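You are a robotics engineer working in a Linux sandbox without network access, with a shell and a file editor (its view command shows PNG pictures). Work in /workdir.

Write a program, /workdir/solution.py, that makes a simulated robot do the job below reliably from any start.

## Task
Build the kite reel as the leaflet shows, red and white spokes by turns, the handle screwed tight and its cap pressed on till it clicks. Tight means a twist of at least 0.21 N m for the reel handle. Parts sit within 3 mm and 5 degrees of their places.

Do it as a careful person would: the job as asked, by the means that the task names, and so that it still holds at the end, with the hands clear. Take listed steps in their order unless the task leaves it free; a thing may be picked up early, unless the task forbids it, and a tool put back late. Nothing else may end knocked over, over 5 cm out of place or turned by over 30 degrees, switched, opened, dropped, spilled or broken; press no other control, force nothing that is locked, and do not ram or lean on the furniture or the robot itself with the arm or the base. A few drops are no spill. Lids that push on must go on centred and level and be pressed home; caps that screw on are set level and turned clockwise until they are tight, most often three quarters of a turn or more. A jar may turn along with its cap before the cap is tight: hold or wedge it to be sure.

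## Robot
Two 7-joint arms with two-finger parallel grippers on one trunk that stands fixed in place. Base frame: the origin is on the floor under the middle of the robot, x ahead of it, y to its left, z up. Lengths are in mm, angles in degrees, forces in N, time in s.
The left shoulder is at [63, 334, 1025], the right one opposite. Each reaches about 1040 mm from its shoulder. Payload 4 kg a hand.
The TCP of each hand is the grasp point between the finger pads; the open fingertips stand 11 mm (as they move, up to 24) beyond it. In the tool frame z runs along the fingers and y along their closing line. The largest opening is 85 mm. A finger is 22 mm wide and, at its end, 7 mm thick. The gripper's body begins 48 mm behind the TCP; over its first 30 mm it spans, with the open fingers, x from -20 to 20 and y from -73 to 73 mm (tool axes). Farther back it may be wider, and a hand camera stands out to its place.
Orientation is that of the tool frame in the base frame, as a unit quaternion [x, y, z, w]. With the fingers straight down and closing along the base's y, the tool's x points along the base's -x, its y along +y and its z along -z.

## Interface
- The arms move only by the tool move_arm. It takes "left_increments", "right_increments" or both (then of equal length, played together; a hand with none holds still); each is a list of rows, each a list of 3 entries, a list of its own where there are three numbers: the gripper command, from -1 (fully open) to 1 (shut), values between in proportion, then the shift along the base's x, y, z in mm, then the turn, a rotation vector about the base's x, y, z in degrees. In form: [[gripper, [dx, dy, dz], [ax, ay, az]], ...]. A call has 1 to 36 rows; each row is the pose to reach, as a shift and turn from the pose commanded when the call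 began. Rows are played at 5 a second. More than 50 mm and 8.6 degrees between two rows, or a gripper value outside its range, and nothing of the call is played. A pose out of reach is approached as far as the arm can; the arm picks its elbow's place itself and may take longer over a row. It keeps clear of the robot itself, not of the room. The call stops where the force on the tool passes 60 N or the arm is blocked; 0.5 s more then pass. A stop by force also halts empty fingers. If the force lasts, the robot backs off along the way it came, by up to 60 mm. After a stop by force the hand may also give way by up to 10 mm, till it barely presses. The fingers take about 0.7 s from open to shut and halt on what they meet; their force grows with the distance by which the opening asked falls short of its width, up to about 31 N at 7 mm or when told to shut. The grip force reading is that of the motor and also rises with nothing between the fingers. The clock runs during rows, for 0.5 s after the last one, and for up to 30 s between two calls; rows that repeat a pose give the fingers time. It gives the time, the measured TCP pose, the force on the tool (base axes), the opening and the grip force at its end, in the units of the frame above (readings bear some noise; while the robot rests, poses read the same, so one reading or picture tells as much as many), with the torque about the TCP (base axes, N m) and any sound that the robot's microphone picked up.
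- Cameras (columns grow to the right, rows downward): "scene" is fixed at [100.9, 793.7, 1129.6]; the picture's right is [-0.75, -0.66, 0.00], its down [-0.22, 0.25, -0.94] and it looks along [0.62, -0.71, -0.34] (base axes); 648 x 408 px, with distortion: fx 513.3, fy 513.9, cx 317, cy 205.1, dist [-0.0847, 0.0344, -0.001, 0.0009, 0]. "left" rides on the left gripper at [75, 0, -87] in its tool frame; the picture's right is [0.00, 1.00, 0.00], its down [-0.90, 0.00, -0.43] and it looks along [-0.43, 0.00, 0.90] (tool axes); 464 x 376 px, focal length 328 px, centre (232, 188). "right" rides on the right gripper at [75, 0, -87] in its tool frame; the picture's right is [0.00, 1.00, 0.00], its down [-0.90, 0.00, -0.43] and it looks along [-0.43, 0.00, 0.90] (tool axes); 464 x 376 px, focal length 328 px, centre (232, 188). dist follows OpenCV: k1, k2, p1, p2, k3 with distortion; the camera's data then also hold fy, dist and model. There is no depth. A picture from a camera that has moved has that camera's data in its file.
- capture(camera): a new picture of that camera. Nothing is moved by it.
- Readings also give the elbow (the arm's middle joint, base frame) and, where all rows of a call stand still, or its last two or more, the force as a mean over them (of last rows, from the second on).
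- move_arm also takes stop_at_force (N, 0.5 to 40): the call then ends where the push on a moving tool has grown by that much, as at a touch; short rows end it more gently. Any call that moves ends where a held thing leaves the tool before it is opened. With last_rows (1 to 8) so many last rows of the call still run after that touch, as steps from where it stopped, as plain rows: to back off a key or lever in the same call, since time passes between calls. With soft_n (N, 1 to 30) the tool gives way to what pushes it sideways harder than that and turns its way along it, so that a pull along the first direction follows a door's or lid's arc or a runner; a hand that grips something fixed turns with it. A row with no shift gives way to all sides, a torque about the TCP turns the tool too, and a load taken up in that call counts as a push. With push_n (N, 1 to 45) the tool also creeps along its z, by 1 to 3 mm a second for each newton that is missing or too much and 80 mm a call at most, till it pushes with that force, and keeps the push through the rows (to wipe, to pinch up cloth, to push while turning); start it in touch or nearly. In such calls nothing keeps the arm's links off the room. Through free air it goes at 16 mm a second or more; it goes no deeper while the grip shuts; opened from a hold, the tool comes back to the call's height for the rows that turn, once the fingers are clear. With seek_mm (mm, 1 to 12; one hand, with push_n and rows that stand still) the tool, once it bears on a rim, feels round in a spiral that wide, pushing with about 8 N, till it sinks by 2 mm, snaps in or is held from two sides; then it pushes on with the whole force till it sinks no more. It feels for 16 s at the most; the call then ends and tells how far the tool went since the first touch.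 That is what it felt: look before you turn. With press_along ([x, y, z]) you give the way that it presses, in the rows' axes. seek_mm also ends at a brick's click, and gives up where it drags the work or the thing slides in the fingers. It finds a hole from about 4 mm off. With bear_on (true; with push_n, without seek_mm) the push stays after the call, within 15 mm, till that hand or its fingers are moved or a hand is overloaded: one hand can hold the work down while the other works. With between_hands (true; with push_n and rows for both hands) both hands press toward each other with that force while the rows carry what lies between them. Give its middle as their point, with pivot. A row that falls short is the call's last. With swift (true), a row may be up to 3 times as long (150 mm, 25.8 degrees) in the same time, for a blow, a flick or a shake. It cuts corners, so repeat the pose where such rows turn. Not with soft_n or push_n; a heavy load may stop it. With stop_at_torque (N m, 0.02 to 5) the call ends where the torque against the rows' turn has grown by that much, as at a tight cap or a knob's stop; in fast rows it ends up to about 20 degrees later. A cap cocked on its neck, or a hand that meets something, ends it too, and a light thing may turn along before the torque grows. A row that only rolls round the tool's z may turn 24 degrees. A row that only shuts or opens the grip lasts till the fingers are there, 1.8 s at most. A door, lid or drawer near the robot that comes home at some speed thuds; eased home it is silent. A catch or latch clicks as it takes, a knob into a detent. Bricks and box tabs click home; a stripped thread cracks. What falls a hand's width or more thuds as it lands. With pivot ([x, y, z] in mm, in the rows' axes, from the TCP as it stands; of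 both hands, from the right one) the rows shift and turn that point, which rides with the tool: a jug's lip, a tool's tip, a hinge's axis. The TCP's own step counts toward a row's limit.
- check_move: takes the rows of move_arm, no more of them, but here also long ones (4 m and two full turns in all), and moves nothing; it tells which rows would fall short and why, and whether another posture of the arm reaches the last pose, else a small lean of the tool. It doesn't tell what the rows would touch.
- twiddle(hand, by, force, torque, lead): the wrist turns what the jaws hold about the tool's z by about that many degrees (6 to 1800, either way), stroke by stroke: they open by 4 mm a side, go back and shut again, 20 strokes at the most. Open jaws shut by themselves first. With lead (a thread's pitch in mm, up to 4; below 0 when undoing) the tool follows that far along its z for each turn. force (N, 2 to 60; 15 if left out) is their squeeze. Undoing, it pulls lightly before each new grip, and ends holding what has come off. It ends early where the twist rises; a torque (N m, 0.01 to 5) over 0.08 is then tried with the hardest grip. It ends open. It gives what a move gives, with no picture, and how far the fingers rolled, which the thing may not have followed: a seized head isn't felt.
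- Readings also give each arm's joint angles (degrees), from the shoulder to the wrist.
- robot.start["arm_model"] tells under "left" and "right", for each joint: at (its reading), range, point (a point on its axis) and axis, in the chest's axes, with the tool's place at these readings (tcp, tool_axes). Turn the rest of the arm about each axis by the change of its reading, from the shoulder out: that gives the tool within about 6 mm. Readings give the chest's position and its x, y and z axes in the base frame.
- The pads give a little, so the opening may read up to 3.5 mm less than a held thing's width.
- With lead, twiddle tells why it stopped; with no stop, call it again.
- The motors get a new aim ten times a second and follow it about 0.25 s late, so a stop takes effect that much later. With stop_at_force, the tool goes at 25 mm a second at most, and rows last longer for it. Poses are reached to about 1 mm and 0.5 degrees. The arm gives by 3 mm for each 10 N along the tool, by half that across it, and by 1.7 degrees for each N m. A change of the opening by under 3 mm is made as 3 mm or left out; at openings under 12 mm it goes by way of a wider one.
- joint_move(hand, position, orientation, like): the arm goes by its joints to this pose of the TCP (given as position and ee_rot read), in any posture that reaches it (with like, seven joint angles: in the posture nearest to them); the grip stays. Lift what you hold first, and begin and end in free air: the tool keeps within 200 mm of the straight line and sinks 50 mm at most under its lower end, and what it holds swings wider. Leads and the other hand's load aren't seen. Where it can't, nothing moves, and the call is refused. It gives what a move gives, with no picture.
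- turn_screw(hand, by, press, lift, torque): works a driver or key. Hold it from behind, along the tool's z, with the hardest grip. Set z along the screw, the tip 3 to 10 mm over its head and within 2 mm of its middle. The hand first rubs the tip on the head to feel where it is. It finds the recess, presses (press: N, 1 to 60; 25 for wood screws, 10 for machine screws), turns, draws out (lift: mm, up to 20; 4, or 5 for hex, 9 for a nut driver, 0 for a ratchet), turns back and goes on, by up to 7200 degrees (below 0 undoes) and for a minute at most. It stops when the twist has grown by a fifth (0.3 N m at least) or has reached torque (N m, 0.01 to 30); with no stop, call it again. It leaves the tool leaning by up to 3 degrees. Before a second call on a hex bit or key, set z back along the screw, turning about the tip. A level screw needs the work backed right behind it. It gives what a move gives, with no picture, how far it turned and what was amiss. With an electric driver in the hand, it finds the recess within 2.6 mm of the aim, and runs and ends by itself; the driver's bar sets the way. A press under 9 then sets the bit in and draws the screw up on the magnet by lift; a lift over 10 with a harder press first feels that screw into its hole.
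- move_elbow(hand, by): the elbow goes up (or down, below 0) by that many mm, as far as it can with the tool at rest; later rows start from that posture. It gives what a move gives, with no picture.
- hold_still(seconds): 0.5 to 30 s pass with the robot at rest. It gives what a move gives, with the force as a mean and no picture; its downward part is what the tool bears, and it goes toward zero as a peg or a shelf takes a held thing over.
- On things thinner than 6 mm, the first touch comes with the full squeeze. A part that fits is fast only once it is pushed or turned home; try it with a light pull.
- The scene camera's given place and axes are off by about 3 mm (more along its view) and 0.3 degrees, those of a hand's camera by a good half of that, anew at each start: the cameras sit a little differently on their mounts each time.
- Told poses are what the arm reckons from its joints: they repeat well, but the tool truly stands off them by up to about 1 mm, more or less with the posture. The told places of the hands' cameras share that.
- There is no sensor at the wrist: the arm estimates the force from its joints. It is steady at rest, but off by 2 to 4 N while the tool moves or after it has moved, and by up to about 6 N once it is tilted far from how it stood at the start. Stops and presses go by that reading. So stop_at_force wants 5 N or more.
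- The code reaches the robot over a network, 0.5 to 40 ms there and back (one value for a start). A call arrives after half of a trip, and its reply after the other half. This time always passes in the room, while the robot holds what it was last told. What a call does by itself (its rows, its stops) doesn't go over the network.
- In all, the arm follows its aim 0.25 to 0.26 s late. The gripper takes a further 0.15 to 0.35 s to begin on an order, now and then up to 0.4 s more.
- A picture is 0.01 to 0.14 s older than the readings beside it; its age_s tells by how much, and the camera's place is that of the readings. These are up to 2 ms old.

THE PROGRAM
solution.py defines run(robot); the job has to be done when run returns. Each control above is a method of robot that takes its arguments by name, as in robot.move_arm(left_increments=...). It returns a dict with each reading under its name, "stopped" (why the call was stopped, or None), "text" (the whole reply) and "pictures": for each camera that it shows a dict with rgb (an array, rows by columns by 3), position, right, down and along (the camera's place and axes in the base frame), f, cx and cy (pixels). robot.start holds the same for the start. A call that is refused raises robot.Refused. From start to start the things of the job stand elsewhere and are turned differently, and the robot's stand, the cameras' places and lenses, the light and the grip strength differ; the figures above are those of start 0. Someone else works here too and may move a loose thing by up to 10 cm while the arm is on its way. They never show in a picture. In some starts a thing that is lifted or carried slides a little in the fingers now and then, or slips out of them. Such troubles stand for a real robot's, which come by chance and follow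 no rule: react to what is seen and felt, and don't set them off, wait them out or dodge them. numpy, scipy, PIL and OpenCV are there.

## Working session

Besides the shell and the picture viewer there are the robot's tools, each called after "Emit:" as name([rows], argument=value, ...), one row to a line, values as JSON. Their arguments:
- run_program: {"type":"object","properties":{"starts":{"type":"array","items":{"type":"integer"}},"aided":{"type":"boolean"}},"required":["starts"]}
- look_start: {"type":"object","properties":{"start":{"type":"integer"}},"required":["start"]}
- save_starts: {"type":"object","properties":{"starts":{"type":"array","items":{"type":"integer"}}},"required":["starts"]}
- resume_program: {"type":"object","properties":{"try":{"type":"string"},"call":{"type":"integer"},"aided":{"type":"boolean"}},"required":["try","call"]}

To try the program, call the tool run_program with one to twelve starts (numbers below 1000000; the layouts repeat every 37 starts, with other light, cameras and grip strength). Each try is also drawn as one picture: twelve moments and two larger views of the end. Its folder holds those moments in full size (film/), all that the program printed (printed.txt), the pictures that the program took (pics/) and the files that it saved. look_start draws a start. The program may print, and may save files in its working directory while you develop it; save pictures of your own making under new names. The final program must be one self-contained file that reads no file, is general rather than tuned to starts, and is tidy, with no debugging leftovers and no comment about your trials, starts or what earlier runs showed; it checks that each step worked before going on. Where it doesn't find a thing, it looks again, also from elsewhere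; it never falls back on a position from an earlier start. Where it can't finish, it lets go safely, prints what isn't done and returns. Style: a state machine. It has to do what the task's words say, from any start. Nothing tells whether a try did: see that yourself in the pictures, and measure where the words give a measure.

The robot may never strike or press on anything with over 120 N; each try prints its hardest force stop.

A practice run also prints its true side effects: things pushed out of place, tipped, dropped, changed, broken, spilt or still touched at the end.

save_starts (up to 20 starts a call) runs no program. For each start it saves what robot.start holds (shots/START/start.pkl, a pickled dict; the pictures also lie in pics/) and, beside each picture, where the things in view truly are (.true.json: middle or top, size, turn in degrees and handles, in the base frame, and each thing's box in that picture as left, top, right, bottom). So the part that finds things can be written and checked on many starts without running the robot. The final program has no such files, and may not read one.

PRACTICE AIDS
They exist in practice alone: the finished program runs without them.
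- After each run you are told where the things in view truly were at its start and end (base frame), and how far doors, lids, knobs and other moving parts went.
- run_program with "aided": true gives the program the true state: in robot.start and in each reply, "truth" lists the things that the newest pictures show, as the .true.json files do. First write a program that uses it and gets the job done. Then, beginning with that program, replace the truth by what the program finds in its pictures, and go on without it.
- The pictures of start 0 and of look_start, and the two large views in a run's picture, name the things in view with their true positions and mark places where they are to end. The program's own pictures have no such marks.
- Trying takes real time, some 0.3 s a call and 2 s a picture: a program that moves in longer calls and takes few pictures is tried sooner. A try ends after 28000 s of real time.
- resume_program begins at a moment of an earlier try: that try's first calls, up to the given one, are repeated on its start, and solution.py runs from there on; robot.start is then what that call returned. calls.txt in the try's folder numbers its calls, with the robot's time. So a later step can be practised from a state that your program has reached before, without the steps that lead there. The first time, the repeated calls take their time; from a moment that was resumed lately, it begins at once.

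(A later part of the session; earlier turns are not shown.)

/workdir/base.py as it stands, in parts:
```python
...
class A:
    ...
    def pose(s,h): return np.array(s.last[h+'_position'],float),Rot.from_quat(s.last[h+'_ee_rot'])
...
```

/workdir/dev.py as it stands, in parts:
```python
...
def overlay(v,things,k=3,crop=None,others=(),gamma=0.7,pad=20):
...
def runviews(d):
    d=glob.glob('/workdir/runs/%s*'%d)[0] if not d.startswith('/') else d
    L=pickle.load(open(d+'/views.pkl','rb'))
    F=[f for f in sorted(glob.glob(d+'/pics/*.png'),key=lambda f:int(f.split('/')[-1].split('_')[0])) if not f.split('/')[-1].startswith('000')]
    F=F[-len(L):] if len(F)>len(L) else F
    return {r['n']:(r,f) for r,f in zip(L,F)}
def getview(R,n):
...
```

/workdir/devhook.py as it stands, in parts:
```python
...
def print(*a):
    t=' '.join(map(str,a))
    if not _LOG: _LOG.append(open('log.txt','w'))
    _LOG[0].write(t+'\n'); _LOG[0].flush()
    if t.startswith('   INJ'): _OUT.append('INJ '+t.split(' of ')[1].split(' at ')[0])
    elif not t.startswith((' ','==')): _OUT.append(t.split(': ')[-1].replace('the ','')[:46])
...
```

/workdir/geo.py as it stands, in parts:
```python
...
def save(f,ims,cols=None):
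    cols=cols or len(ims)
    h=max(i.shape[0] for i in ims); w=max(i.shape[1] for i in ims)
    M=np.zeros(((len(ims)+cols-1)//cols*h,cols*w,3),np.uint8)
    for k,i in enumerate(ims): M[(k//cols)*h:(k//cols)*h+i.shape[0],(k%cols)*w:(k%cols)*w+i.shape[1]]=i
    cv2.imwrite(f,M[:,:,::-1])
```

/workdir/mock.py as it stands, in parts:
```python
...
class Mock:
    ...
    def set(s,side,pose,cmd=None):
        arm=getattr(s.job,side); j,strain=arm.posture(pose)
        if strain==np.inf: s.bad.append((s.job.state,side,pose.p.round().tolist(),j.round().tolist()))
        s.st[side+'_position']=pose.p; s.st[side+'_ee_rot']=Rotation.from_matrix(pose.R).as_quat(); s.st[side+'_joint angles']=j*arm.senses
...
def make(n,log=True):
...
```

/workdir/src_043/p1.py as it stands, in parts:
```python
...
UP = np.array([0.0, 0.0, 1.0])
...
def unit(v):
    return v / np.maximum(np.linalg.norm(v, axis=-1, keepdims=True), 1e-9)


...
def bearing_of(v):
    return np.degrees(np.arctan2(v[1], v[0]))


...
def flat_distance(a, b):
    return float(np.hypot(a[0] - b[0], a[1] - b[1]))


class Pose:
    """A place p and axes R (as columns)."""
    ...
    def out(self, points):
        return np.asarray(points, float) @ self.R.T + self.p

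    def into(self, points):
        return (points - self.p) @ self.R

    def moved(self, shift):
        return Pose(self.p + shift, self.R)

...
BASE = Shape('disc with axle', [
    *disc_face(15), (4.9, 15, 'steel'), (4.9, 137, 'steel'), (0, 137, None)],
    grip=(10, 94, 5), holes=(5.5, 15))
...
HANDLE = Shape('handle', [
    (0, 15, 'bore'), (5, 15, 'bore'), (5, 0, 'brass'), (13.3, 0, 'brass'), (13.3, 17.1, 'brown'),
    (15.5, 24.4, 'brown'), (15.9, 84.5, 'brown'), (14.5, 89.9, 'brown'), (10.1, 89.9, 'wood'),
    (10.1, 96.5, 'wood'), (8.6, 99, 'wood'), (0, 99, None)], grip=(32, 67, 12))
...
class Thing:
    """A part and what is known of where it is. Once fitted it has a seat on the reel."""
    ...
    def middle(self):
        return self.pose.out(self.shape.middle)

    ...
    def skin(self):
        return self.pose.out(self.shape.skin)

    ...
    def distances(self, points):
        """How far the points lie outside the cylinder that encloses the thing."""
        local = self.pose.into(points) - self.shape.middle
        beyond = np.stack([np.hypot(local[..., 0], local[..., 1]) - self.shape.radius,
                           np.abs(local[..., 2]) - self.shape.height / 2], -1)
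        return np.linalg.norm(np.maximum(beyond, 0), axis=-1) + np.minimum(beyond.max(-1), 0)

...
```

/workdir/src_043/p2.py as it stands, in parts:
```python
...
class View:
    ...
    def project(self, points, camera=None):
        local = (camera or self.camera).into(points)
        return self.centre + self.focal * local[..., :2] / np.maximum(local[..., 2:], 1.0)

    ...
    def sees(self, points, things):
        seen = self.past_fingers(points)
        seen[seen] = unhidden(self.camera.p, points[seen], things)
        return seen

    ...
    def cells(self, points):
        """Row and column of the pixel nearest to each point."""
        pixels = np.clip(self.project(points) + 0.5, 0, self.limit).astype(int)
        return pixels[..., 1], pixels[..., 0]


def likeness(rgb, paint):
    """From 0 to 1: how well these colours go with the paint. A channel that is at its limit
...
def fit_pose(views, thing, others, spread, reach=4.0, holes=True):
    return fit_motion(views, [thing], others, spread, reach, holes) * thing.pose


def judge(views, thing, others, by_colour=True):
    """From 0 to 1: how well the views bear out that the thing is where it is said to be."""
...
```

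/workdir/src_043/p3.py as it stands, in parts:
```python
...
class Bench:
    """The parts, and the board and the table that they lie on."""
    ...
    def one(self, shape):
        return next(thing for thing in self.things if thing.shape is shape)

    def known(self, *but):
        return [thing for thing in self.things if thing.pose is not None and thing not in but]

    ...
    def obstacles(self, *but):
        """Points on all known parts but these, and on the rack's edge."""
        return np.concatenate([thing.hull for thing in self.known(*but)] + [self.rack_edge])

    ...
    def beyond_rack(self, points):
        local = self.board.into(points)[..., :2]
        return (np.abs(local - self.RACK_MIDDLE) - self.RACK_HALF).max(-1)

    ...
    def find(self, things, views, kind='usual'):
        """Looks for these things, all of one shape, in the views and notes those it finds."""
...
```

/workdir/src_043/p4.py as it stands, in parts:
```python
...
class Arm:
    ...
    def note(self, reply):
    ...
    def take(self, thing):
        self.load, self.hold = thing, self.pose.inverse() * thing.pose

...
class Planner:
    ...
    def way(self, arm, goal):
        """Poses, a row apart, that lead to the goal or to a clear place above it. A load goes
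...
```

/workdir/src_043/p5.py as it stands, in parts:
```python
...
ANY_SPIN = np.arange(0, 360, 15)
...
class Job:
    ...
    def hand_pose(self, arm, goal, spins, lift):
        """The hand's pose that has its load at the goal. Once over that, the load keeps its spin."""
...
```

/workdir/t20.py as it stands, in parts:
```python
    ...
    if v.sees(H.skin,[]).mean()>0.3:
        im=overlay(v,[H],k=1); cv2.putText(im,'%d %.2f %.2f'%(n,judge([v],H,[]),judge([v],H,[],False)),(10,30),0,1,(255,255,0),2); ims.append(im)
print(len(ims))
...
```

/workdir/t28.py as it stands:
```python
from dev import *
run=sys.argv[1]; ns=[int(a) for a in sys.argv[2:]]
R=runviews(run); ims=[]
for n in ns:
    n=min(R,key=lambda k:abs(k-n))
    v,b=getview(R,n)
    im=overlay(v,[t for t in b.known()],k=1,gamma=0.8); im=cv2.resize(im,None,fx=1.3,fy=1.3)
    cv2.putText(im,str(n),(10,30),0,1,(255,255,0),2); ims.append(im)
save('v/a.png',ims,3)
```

```bash
cd /workdir && cat > t30.py <<'E'
from dev import *
R=runviews('043_start236'); ims=[]
for n in (246,249,264,269,271,377):
    n=min(R,key=lambda k:abs(k-n)); v,b=getview(R,n)
    t=Thing(WHITE_SPOKE,Pose([644,252 if n<260 else 396,744])); t.pose=fit_pose([v],t,[],[3,3,.3,.1,.1,1],5)
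    k=3; im=cv2.resize(v.raw,None,fx=k,fy=k,interpolation=cv2.INTER_CUBIC); p=(v.project(t.middle)*k).astype(int)
    x0=np.clip(p[0]-250,0,im.shape[1]-500); y0=np.clip(p[1]-250,0,im.shape[0]-500); im=im[y0:y0+500,x0:x0+500].copy()
    cv2.putText(im,'%d %.2f %.2f'%(n,judge([v],t,[]),judge([v],t,[],False)),(10,30),0,1,(255,0,0),2); ims.append(im)
    towards=unit(t.pose.into(v.camera.p)-t.shape.skin); seen=((t.shape.skin_normals*towards).sum(1)>.35)&v.sees(t.skin,[t])
    for p in ('white','wood'):
        c=v.rgb[v.cells(t.skin[seen&(t.shape.skin_paints==p)])]; lg=np.log(c+8)
        print(n,p,c.mean(0),'red %.2f yellow %.2f'%((lg[:,0]-lg[:,1]).mean(),(lg[:,1]-lg[:,2]).mean()),'like %.2f'%likeness(c,p).mean())
save('v/a.png',ims,3)
E
python3 t30.py
```

```text
246 white [123.65  82.75  50.9 ] red 0.37 yellow 0.43 like 0.40
246 wood [95.45 51.55 16.5 ] red 0.56 yellow 0.92 like 1.00
249 white [100.88  63.77  34.81] red 0.43 yellow 0.54 like 0.34
249 wood [49.89 20.72  3.86] red 0.73 yellow 0.85 like 0.57
264 white [112.09  74.19  45.17] red 0.40 yellow 0.48 like 0.40
264 wood [108.72  60.35  23.57] red 0.57 yellow 0.81 like 0.94
269 white [147.01 103.85  70.26] red 0.38 yellow 0.47 like 0.51
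269 wood [187.23 132.46  73.16] red 0.36 yellow 0.60 like 1.00
271 white [213.19 163.55 122.49] red 0.26 yellow 0.28 like 0.52
271 wood [222.83 155.88  80.71] red 0.35 yellow 0.62 like 1.00
377 white [103.36  67.66  40.37] red 0.40 yellow 0.49 like 0.40
377 wood [98.18 53.38 20.36] red 0.58 yellow 0.81 like 0.95
```

View /workdir/v/a.png

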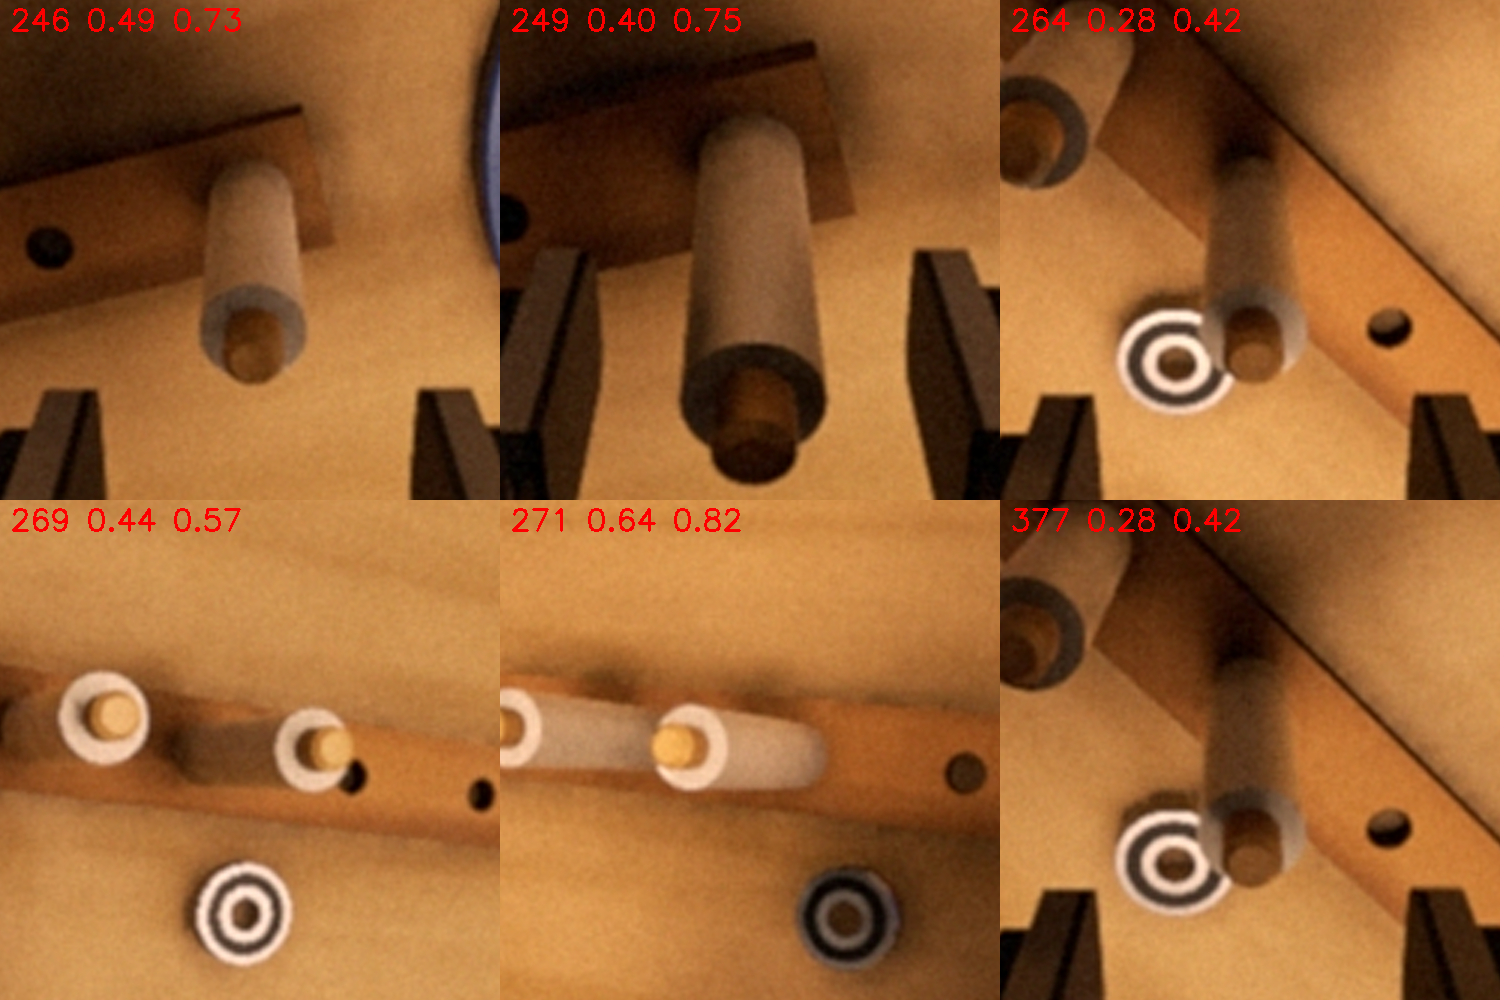

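```bash
cd /workdir && grep -h -o -E "follow (white spoke|red spoke|hub|cap|handle|ball bearing|brass collar|drilled disc) [0-9.]+" $(ls runs/03[3-9]_*/log.txt runs/04*/log.txt | grep -v 042_start219) | awk '{v=$NF; $NF=""; b=int(v*20)/20; c[$0" "b]++} END{for(k in c) print k, c[k]}' | sort | awk '{k=$2" "($3~/^[0-9]/?"":$3); s[k]=s[k]" "$(NF-1)":"$NF} END{for(k in s) print k, s[k]}'
cat > t31.py <<'E'
from dev import *
rows=[]; seen=set()
for d in sorted(glob.glob('runs/03[5-9]_*')+glob.glob('runs/04*_*')):
    st=d.split('start')[1]
    if st in seen: continue
    try: R=runviews(d[5:])
    except Exception: continue
    ns=sorted(R)
    if len(ns)<25 or ns[0]>10: continue
    seen.add(st)
    b=next(getview(R,n)[1] for n in ns if R[n][0]['board'] is not None)
    B=[];W=[];D=[];F=[]
    for n in ns[3:6]:
        v,_=getview(R,n)
        g=b.board.out(np.stack(np.meshgrid(np.arange(-150,151,15),np.arange(-400,401,15),[0]),-1).reshape(-1,3)); g[:,2]=744
        g=g[v.sees(g,b.known())&(b.beyond_rack(g)>15)]; B.append(v.rgb[v.cells(g)])
        for t in b.known():
            towards=unit(t.pose.into(v.camera.p)-t.shape.skin); s=((t.shape.skin_normals*towards).sum(1)>.6)&v.sees(t.skin,b.known())
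            if t.shape is WHITE_SPOKE: W.append(v.rgb[v.cells(t.skin[s&(t.shape.skin_paints=='white')])])
            if t.shape is BASE: D.append(v.rgb[v.cells(t.skin[s&(t.shape.skin_paints=='blue')])])
    def ch(L):
        if not L or not len(np.concatenate(L)): return [np.nan]*2
        lg=np.log(np.concatenate(L)+8); return np.median(-np.diff(lg,axis=1),0).tolist()
    rows.append([int(st),*ch(B),*ch(W),*ch(D)])
r=np.array(rows); r=r[~np.isnan(r).any(1)]; print(len(r)); print('mean',r[:,1:].mean(0),'sd',r[:,1:].std(0)); print(np.corrcoef(r[:,1:].T).round(2))
print(r[np.argsort(-r[:,3]-r[:,4])][:8]); print(r[np.argsort(r[:,3]+r[:,4])][:5])
E
python3 t31.py
```

```text
drilled disc  0:2 0.1:1 0.25:1 0.3:1
brass collar  0:1 0.05:1 0.4:1 0.45:2
cap   0:3 0.4:1 0.45:6
ball bearing  0:2
red spoke  0:4 0.35:1 0.45:1
white spoke  0:4 0.05:5 0.1:5 0.15:1 0.2:1 0.25:4 0.3:6 0.35:52 0.4:80 0.45:94 0.5:5
handle   0:1 0.4:1
hub   0.05:4 0.35:1 0.4:4 0.45:2
76
mean [ 0.2   0.49  0.08  0.14 -0.14 -0.31] sd [0.05 0.05 0.03 0.04 0.05 0.06]
[[ 1.    0.68  0.85  0.66  0.23 -0.18]
 [ 0.68  1.    0.64  0.93  0.34  0.29]
 [ 0.85  0.64  1.    0.71  0.55  0.18]
 [ 0.66  0.93  0.71  1.    0.38  0.35]
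 [ 0.23  0.34  0.55  0.38  1.    0.82]
 [-0.18  0.29  0.18  0.35  0.82  1.  ]]
[[236.     0.35   0.59   0.23   0.25   0.07  -0.16]
 [305.     0.24   0.58   0.12   0.23  -0.08  -0.22]
 [171.     0.25   0.56   0.13   0.21  -0.09  -0.29]
 [220.     0.25   0.53   0.12   0.18  -0.14  -0.34]
 [216.     0.27   0.54   0.13   0.17  -0.06  -0.26]
 [309.     0.19   0.56   0.09   0.2   -0.05  -0.19]
 [204.     0.25   0.54   0.11   0.17  -0.08  -0.29]
 [200.     0.26   0.58   0.09   0.19  -0.18  -0.35]]
[[219.     0.     0.38   0.     0.05  -0.08  -0.17]
 [238.     0.12   0.32   0.03   0.04  -0.21  -0.39]
 [241.     0.13   0.43  -0.     0.08  -0.24  -0.4 ]
 [213.     0.11   0.35   0.03   0.08  -0.14  -0.26]
 [184.     0.17   0.4    0.06   0.08  -0.18  -0.36]]
```

```bash
cd /workdir && cat > t32.py <<'E'
import glob,re,numpy as np
num=lambda s:np.array(list(map(float,s.split())))
for f in sorted(glob.glob('runs/03[5-9]_*/log.txt')+glob.glob('runs/04*/log.txt')):
    L=open(f).read().split('\n'); reel=None
    for i,l in enumerate(L):
        m=re.search(r'follow_reel True \S+ \[(.*?)\]',l)
        if m: reel=num(m[1])
        if 'spoke slipped out' in l:
            inj=[re.search(r'at \[(.*?)\]',x)[1] for x in L[max(i-4,0):i] if 'INJECTED drop' in x]
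            at=np.array(eval('['+inj[0]+']')).round() if inj else None
            end='?'
            for x in L[i+1:i+40]:
                m=re.search(r'pick \w+ \w+ spoke at .*\] tilt (\d+).*hold \[.*?\] (.*)',x)
                if m: pk=re.search(r'at \[(.*?)\]',x)[1]; end='picked at %s'%num(pk).round(); break
                if 'not found' in x or 'no way' in x: end=x.split(': ')[-1]; break
            last=[x for x in L[:i] if ' pick ' in x][-1]
            print(f[5:-8],l.split(':')[0],'from',num(re.search(r'at \[(.*?)\]',last)[1]).round(),'drop',at,'reel',None if reel is None else reel[:2].round(),end,'THUD' if any('thud' in x for x in L[i-2:i+4]) else '')
E
python3 t32.py | cut -c1-190
```

```text
035_start153 red spoke 1 from [656. 298. 821.] drop [686. 141. 861.] reel [644. 113.] picked at [739. 217. 768.] 
035_start153 red spoke 1 from [739. 217. 768.] drop [709. 176. 840.] reel [644. 113.] picked at [731. 210. 769.] 
035_start165 red spoke 3 from [653. 494. 821.] drop [592. 404. 846.] reel [638. 119.] picked at [579. 459. 768.] 
035_start165 white spoke 3 from [654. 447. 821.] drop [606. 369. 845.] reel [640. 118.] picked at [630. 390. 783.] 
035_start169 red spoke 3 from [663. 539. 821.] drop [611. 506. 845.] reel [644. 163.] picked at [566. 531. 771.] 
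035_start169 white spoke 1 from [660. 298. 821.] drop [698. 194. 849.] reel [644. 164.] picked at [702. 181. 787.] 
035_start172 red spoke 3 from [653. 438. 821.] drop [578. 270. 845.] reel [636.  62.] picked at [637. 122. 821.] 
035_start172 white spoke 2 from [652. 342. 821.] drop [688.  30. 903.] reel [635.  62.] picked at [720. -59. 769.] 
035_start174 red spoke 2 from [654. 302. 821.] drop [638. 132. 853.] reel [638.  70.] picked at [565. 224. 771.] 
035_start174 white spoke 1 from [653. 206. 821.] drop [680. 134. 853.] reel [638.  69.] ? 
035_start175 white spoke 2 from [646. 393. 820.] drop [610. 206. 853.] reel [655. 136.] ? THUD
035_start177 white spoke 2 from [653. 397. 821.] drop [627. 302. 845.] reel [638. 118.] ? THUD
035_start179 white spoke 1 from [657. 255. 822.] drop [637. 179. 856.] reel [635. 119.] no way to take the white spoke 
035_start182 white spoke 1 from [654. 254. 821.] drop [674. 201. 853.] reel [639. 117.] picked at [654. 254. 821.] 
038_start296 red spoke 2 from [652. 349. 821.] drop [639. 312. 845.] reel [632. 147.] picked at [651. 350. 821.] 
038_start296 white spoke 2 from [652. 397. 821.] drop [590. 354. 846.] reel [622. 140.] picked at [611. 400. 821.] 
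038_start296 white spoke 3 from [652. 446. 821.] drop [652. 406. 845.] reel [622. 140.] picked at [669. 378. 781.] 
038_start297 red spoke 3 from [656. 494. 821.] drop [587. 367. 845.] reel [638. 120.] picked at [582. 391. 773.] 
038_start297 white spoke 1 from [655. 254. 821.] drop [692. 150. 849.] reel [638. 120.] picked at [817. 236. 771.] 
038_start297 white spoke 1 from [817. 236. 771.] drop [731. 247. 802.] reel [638. 120.] picked at [745. 208. 771.] 
038_start298 white spoke 3 from [646. 446. 821.] drop [598. 271. 846.] reel [638. 119.] the white spoke was not found THUD
038_start299 red spoke 2 from [654. 352. 820.] drop [687. 234. 845.] reel [636. 120.] picked at [708. 216. 769.] 
038_start299 red spoke 2 from [537. -63. 771.] drop [577.  -8. 834.] reel [636. 120.] picked at [586. -81. 771.] 
038_start299 red spoke 2 from [553. -14. 822.] drop [534.  57. 845.] reel [636. 120.] the red spoke was not found THUD
038_start300 red spoke 2 from [660. 347. 821.] drop [697. 231. 845.] reel [647. 116.] picked at [712. 214. 768.] 
038_start300 red spoke 2 from [561.  -6. 821.] drop [580. 140. 853.] reel [647. 116.] picked at [542. 168. 772.] 
038_start300 white spoke 2 from [660. 395. 821.] drop [634. 299. 845.] reel [646. 116.] picked at [586. 293. 771.] 
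038_start301 red spoke 3 from [654. 488. 821.] drop [579. 300. 845.] reel [643. 112.] picked at [587. 341. 768.] 
038_start301 white spoke 3 from [655. 440. 821.] drop [616. 432. 845.] reel [642. 111.] picked at [654. 440. 821.] 
038_start301 white spoke 3 from [654. 440. 821.] drop [608. 362. 844.] reel [642. 111.] picked at [597. 358. 771.] 
038_start302 white spoke 3 from [658. 447. 821.] drop [697. 442. 845.] reel [631. 120.] picked at [657. 447. 821.] 
038_start303 red spoke 1 from [652. 303. 821.] drop [677. 167. 861.] reel [638. 120.] no way to take the red spoke 
038_start304 red spoke 1 from [653. 303. 821.] drop [657. 283. 917.] reel [639. 120.] picked at [654. 303. 821.] 
038_start304 red spoke 1 from [654. 303. 821.] drop [654. 303. 902.] reel [639. 120.] picked at [586. 301. 770.] 
038_start304 red spoke 1 from [586. 301. 770.] drop [529. 286. 786.] reel [639. 120.] picked at [586. 296. 769.] 
038_start305 red spoke 2 from [645. 347. 821.] drop [686. 300. 845.] reel [630. 117.] picked at [721. 289. 769.] 
038_start305 red spoke 2 from [721. 289. 769.] drop None reel [630. 117.] picked at [722. 279. 768.] 
038_start306 red spoke 1 from [644. 292. 821.] drop None reel [632. 109.] picked at [681. 141. 785.] 
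038_start306 red spoke 2 from [643. 340. 821.] drop [594. 286. 845.] reel [632. 107.] picked at [578. 329. 769.] 
038_start306 red spoke 2 from [578. 329. 769.] drop [606. 298. 793.] reel [632. 107.] picked at [587. 319. 768.] 
038_start306 red spoke 2 from [587. 319. 768.] drop None reel [632. 107.] picked at [593. 299. 768.] 
038_start306 red spoke 2 from [543. 287. 821.] drop [631. 169. 853.] reel [632. 107.] picked at [624. 197. 826.] 
039_start224 white spoke 2 from [646. 398. 821.] drop None reel [638. 117.] the white spoke was not found THUD
041_start308 red spoke 3 from [652. 446. 846.] drop None reel [638.  70.] the red spoke was not found THUD
041_start309 red spoke 1 from [651. 294. 821.] drop [690. 141. 849.] reel [635. 110.] no way to take the red spoke 
041_start310 red spoke 2 from [644. 348. 846.] drop None reel [628. 117.] picked at [661. 341. 780.] 
041_start323 red spoke 1 from [649. 296. 845.] drop None reel [637. 114.] the red spoke was not found 
041_start324 red spoke 2 from [558. 174. 771.] drop [637. 127. 835.] reel [597.  47.] picked at [611. 154. 778.] 
041_start326 white spoke 3 from [654. 446. 820.] drop [704. 315. 844.] reel [632. 126.] picked at [700. 342. 772.] 
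042_start214 white spoke 3 from [655. 448. 820.] drop None reel [637. 119.] picked at [691. 283. 771.] 
042_start221 white spoke 1 from [741. 270. 769.] drop None reel [632. 102.] picked at [746. 266. 769.] 
042_start235 white spoke 2 from [650. 392. 821.] drop None reel [634. 113.] picked at [582. 216. 772.] 
042_start235 white spoke 3 from [651. 440. 820.] drop None reel [633. 113.] picked at [687. 239. 771.] 
043_start236 red spoke 2 from [644. 348. 821.] drop None reel [626. 118.] picked at [741. 298. 769.] 
043_start236 red spoke 2 from [729. 323. 768.] drop None reel [626. 118.] picked at [720. 334. 772.] 
043_start241 red spoke 3 from [660. 495. 821.] drop None reel [645. 121.] the red spoke was not found THUD
```

```bash
cd /workdir && for r in 036_start208 043_start212 043_start237; do sed -n '/== handle set on/,/== handle run/p' runs/$r/log.txt | cut -c1-140; done; python3 t28.py 043_start242 339 341 343 346 348 373
```

```text
== handle set on #235 t=392 real=842
   #241 study handle [ 633.2 -225.4  750.9]
   #248 pick right handle at [ 650.6 -225.2  767.8] tilt 0 J7 -14 gap 30.7 hold [-66.5   0.   17. ] [ 633.6 -225.7  750.8]
   #252 measure_hold judge 0.40 -> 0.40 turn 0.0 hold [-66.5   0.   17. ] [550.8 -21.6 776.3]
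   #256 put_down [542.7  -7.8 777.3] [575.4 -65.1 759.9]
   #262 study handle [552.2 -23.2 759.9]
   #270 pick right handle at [541.6  -4.1 770. ] tilt 28 J7 85 gap 30.7 hold [58.6  0.  43.1] [553.  -23.6 759.7]
   #274 measure_hold judge 0.17 -> 0.72 turn 3.9 hold [54.3  0.4 50.7] [553.6 -28.  809.2]
   #278 put_down [543.4  -9.8 816.3] [550.7 -22.2 744. ]
   #284 study handle [550.5 -21.8 793.5]
   #294 pick left handle at [548.8 -22.3 823.1] tilt 0 J7 -32 gap 30.7 hold [ 0.3  0.  78.7] [549.  -22.4 793.9]
   #296 measure_hold judge 0.39 -> 0.39 turn 0.0 hold [ 0.3  0.  78.7] [652.5 218.3 942.7]
   #296 follow_reel True 0.89 [652.3 218.  744. ] -14.3 [652.3 218.  812.5]
   #299 insert depth 0.2 F [-2.   3.8  3.4]
   #302 follow_reel True 0.86 [653.  217.8 744.4] -14.4 [653.  217.8 812.9]
   #302 seat_miss handle 0.70 0.3
== handle run down #302 t=506 real=1044
== handle set on #252 t=406 real=918
   #259 study handle [ 602.7 -312.8  759.9]
   #267 pick right handle at [ 617.2 -329.6  770.1] tilt 28 J7 -148 gap 30.7 hold [58.6  0.  42.9] [ 602.4 -312.8  759.9]
      #268 right hand would fall short: row 14, 15 (row 14: joint 7 at its end (1 is at the shoulder); short by 5.0 mm and 69.0 degrees; ano
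      #272 joint_move
      #273 joint_move
      #274 joint_move
      #275 joint_move
      #276 joint_move
      #277 joint_move
   #280 measure_hold judge 0.25 -> 0.73 turn 4.3 hold [55.5  0.3 51.6] [549.5 -29.  807.7]
   #284 put_down [558.9 -45.2 818.4] [552.1 -33.5 744. ]
   #291 study handle [552.3 -33.8 793.5]
   #301 pick left handle at [552.1 -33.6 823.6] tilt 0 J7 -20 gap 32.0 hold [ 0.1  0.  79.5] [552.4 -34.  793.6]
   #304 measure_hold judge 0.28 -> 0.28 turn 0.0 hold [ 0.1  0.  79.5] [636.4 110.1 942.2]
   #304 follow_reel True 0.90 [635.5 110.6 743.8] -29.7 [635.5 110.6 812.3]
   #311 insert depth 0.0 F [1.7 1.7 5.9]
   #314 follow_reel True 0.86 [636.  110.6 744.1] -29.6 [636.  110.6 812.6]
   #314 seat_miss handle 0.63 -0.1
== handle run down #314 t=514 real=1129
== handle set on #272 t=430 real=1001
   #280 spot handle [768.7 -18.1 759.9]
   #280 study handle [768.7 -18.1 759.9]
   #287 pick right handle at [773.1  -4.8 771.2] tilt 20 J7 -65 gap 31.5 hold [-63.7   0.  -11.3] [768.3 -18.2 759.9]
   #290 measure_hold judge 0.05 -> 0.65 turn 0.5 hold [-67.1  -0.5   5.8] [598.4  56.5 759.5]
   #294 put_down [594.4  63.7 788.2] [625.1  11.4 759.9]
   #303 study handle [598.7  53.7 759.9]
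   #310 pick left handle at [586.6  73.4 770.7] tilt 28 J7 7 gap 31.2 hold [59.4  0.  43.8] [598.3  53.  760. ]
   #314 measure_hold judge 0.40 -> 0.76 turn 0.7 hold [57.8 -0.7 43.9] [612.6  79.  810.5]
   #318 put_down [606.3  68.7 816.6] [612.1  78.3 744. ]
   #318 study handle [612.7  77.9 793.5]
   #326 pick left handle at [611.2  77.8 822.6] tilt 0 J7 -10 gap 31.2 hold [ 0.8  0.  79. ] [611.7  77.7 793.1]
   #329 measure_hold judge 0.38 -> 0.38 turn 0.0 hold [ 0.8  0.  79. ] [684.2 227.8 942.6]
   #329 follow_reel True 0.89 [683.9 228.5 744. ] 25.5 [683.9 228.5 812.5]
   #332 insert depth -0.4 F [-4.4 -0.5  1.4]
   #335 follow_reel True 0.83 [683.9 228.8 744. ] 25.4 [683.9 228.8 812.5]
   #335 seat_miss handle 0.64 -0.1
== handle run down #335 t=536 real=1231
```

View /workdir/v/a.png

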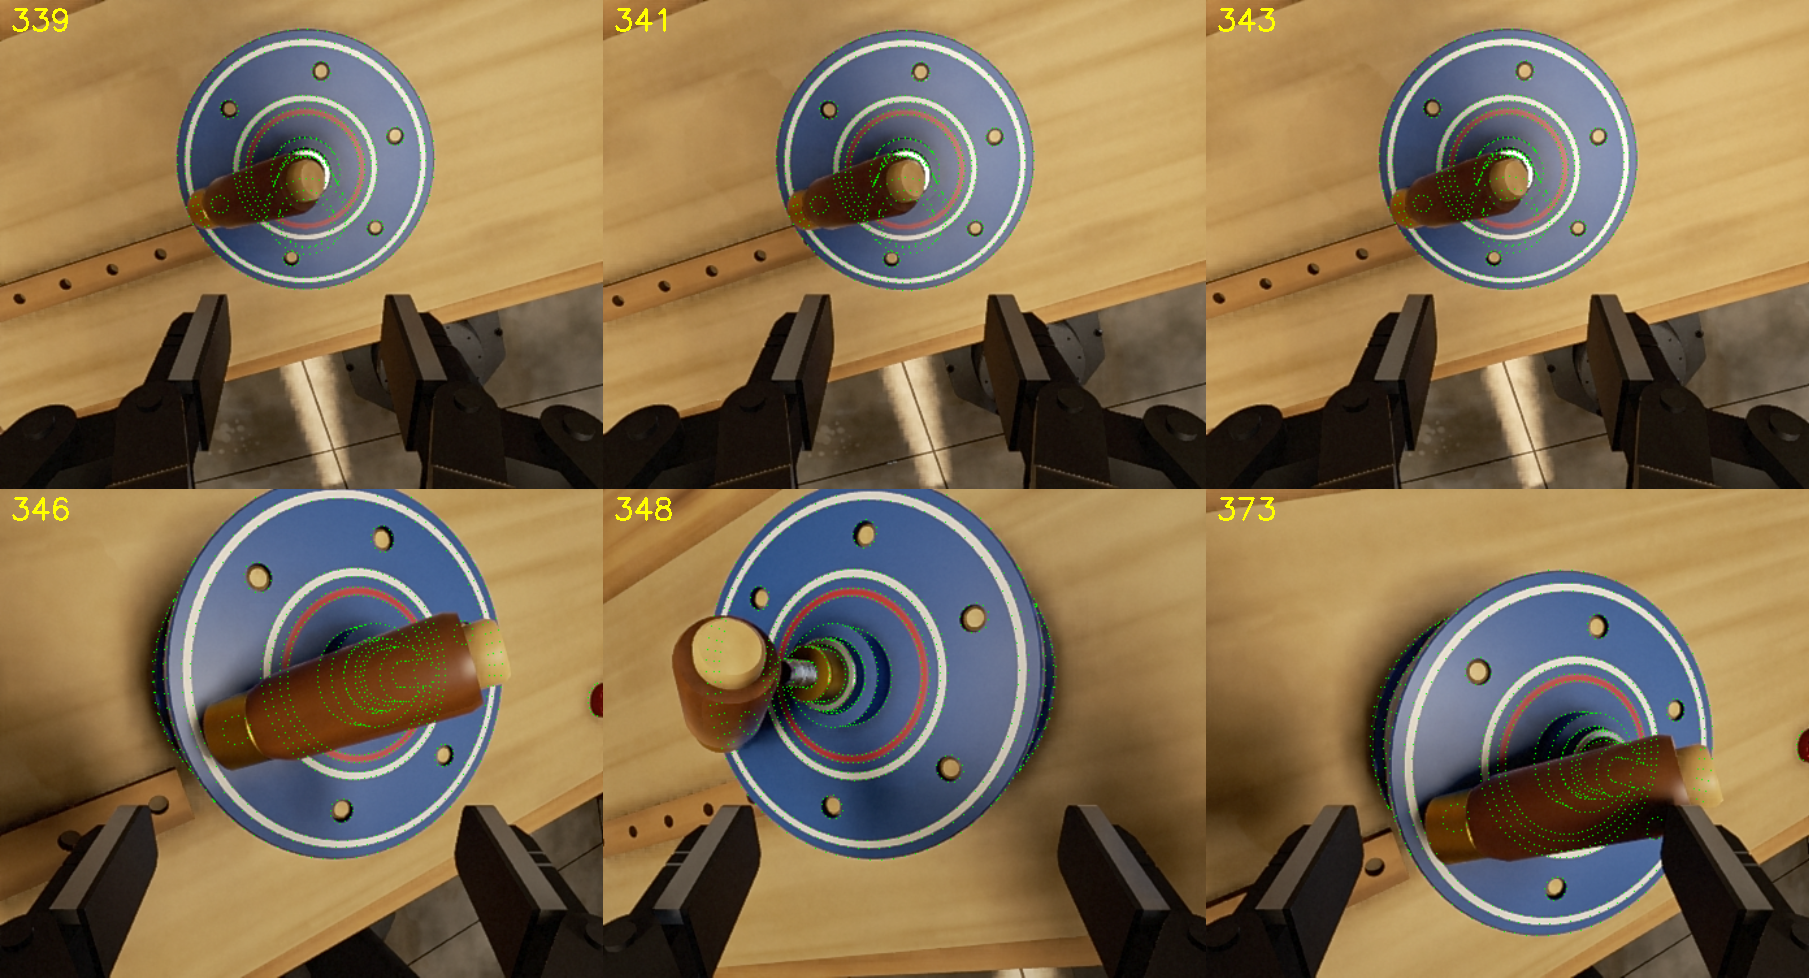

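```bash
cd /workdir && cat > t33.py <<'E'
exec(open('mock.py').read().split("if __name__")[0])
R=runviews('043_start242'); v,b0=getview(R,321); v2,_=getview(R,325)
m,j,b=make(242%37); b.board=b0.board
for t,u in zip(b.things,b0.things): t.pose,t.seat=u.pose,u.seat
a=j.left; m.set('left',v.tool); a.note(dict(m.st,text='',stopped=None)); a.gap=31; h=b.one(HANDLE); a.take(h)
tool=j.hand_pose(a,b.base.pose*Pose(UP*130),ANY_SPIN,11)
print(tool.p,bearing_of(tool.R[:,0]),'was',v2.tool.p,bearing_of(v2.tool.R[:,0]),'start',bearing_of(v.tool.R[:,0]))
ob=b.obstacles(h)
for p in j.planner.way(a,tool.moved(UP*11)):
    t=Thing(HANDLE,p*a.hold); print((t.pose.p-b.base.pose.p).round(),round(flat_distance(t.pose.p,b.base.pose.p)),round(t.distances(ob).min(),1))
E
python3 t33.py
```

```text
[638.58 127.34 952.61] -26.49025256604987 was [639.1 126.9 971.8] -26.599142987245727 start -28.822931260549197
[ -83. -138.   16.] 161 60.4
[ -83. -138.   16.] 161 60.4
[ -68. -138.   16.] 154 53.3
[ -53. -138.   16.] 148 47.1
[ -40. -131.   40.] 137 36.4
[ -26. -124.   72.] 127 26.5
[ -13. -118.  104.] 118 23.0
[  -6. -104.  104.] 104 15.2
[ -3. -90. 104.] 90 13.9
[ -3. -75. 104.] 75 13.9
[ -3. -60. 120.] 60 27.6
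[ -3. -45. 144.] 45 26.3
[ -3. -30. 152.] 30 20.6
[ -3. -15. 152.] 15 16.9
[  0.  -0. 152.] 0 16.9
[  0.  -0. 149.] 0 14.2
```

```bash
cd /workdir && cat > t34.py <<'E'
from dev import *
R=runviews('043_start242')
L=[]
_rf=Bench.refine
def rf(s,t,p,views,first):
    r=_rf(s,t,p,views,first); L.append((r[0],r[1],first,p)); return r
Bench.refine=rf
V=[getview(R,n)[0] for n in (346,348)]; b=getview(R,346)[1]; h=b.one(HANDLE); ims=[]
for kind in ('usual','fallen','leaning'):
    h.pose=None; L.clear(); b.find([h],V,kind)
    print(kind,[(round(s,2),Thing(HANDLE,p).middle.round().tolist(),round(Thing(HANDLE,p).lean)) for s,p,f,q in L])
for s,p,f,q in L[:4]:
    ims+=[overlay(v,[Thing(HANDLE,p)],k=1) for v in V]
save('v/a.png',ims,4)
E
python3 t34.py
```

```text
usual [(0.18, [687.0, 172.0, 858.0], 100), (0.01, [710.0, 222.0, 778.0], 88), (0.0, [668.0, 165.0, 778.0], 90), (0.09, [714.0, 282.0, 759.0], 94), (0.01, [651.0, 21.0, 751.0], 91)]
fallen [(0.07, [709.0, 190.0, 794.0], 1), (0.15, [684.0, 128.0, 886.0], 3), (0.13, [687.0, 192.0, 881.0], 5), (0.11, [689.0, 239.0, 784.0], 1), (0.15, [648.0, 324.0, 793.0], 3)]
leaning [(0.23, [687.0, 171.0, 860.0], 69), (0.08, [698.0, 173.0, 795.0], 21), (0.09, [699.0, 221.0, 794.0], 19), (0.06, [699.0, 127.0, 882.0], 19), (0.1, [704.0, 163.0, 883.0], 46)]
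```

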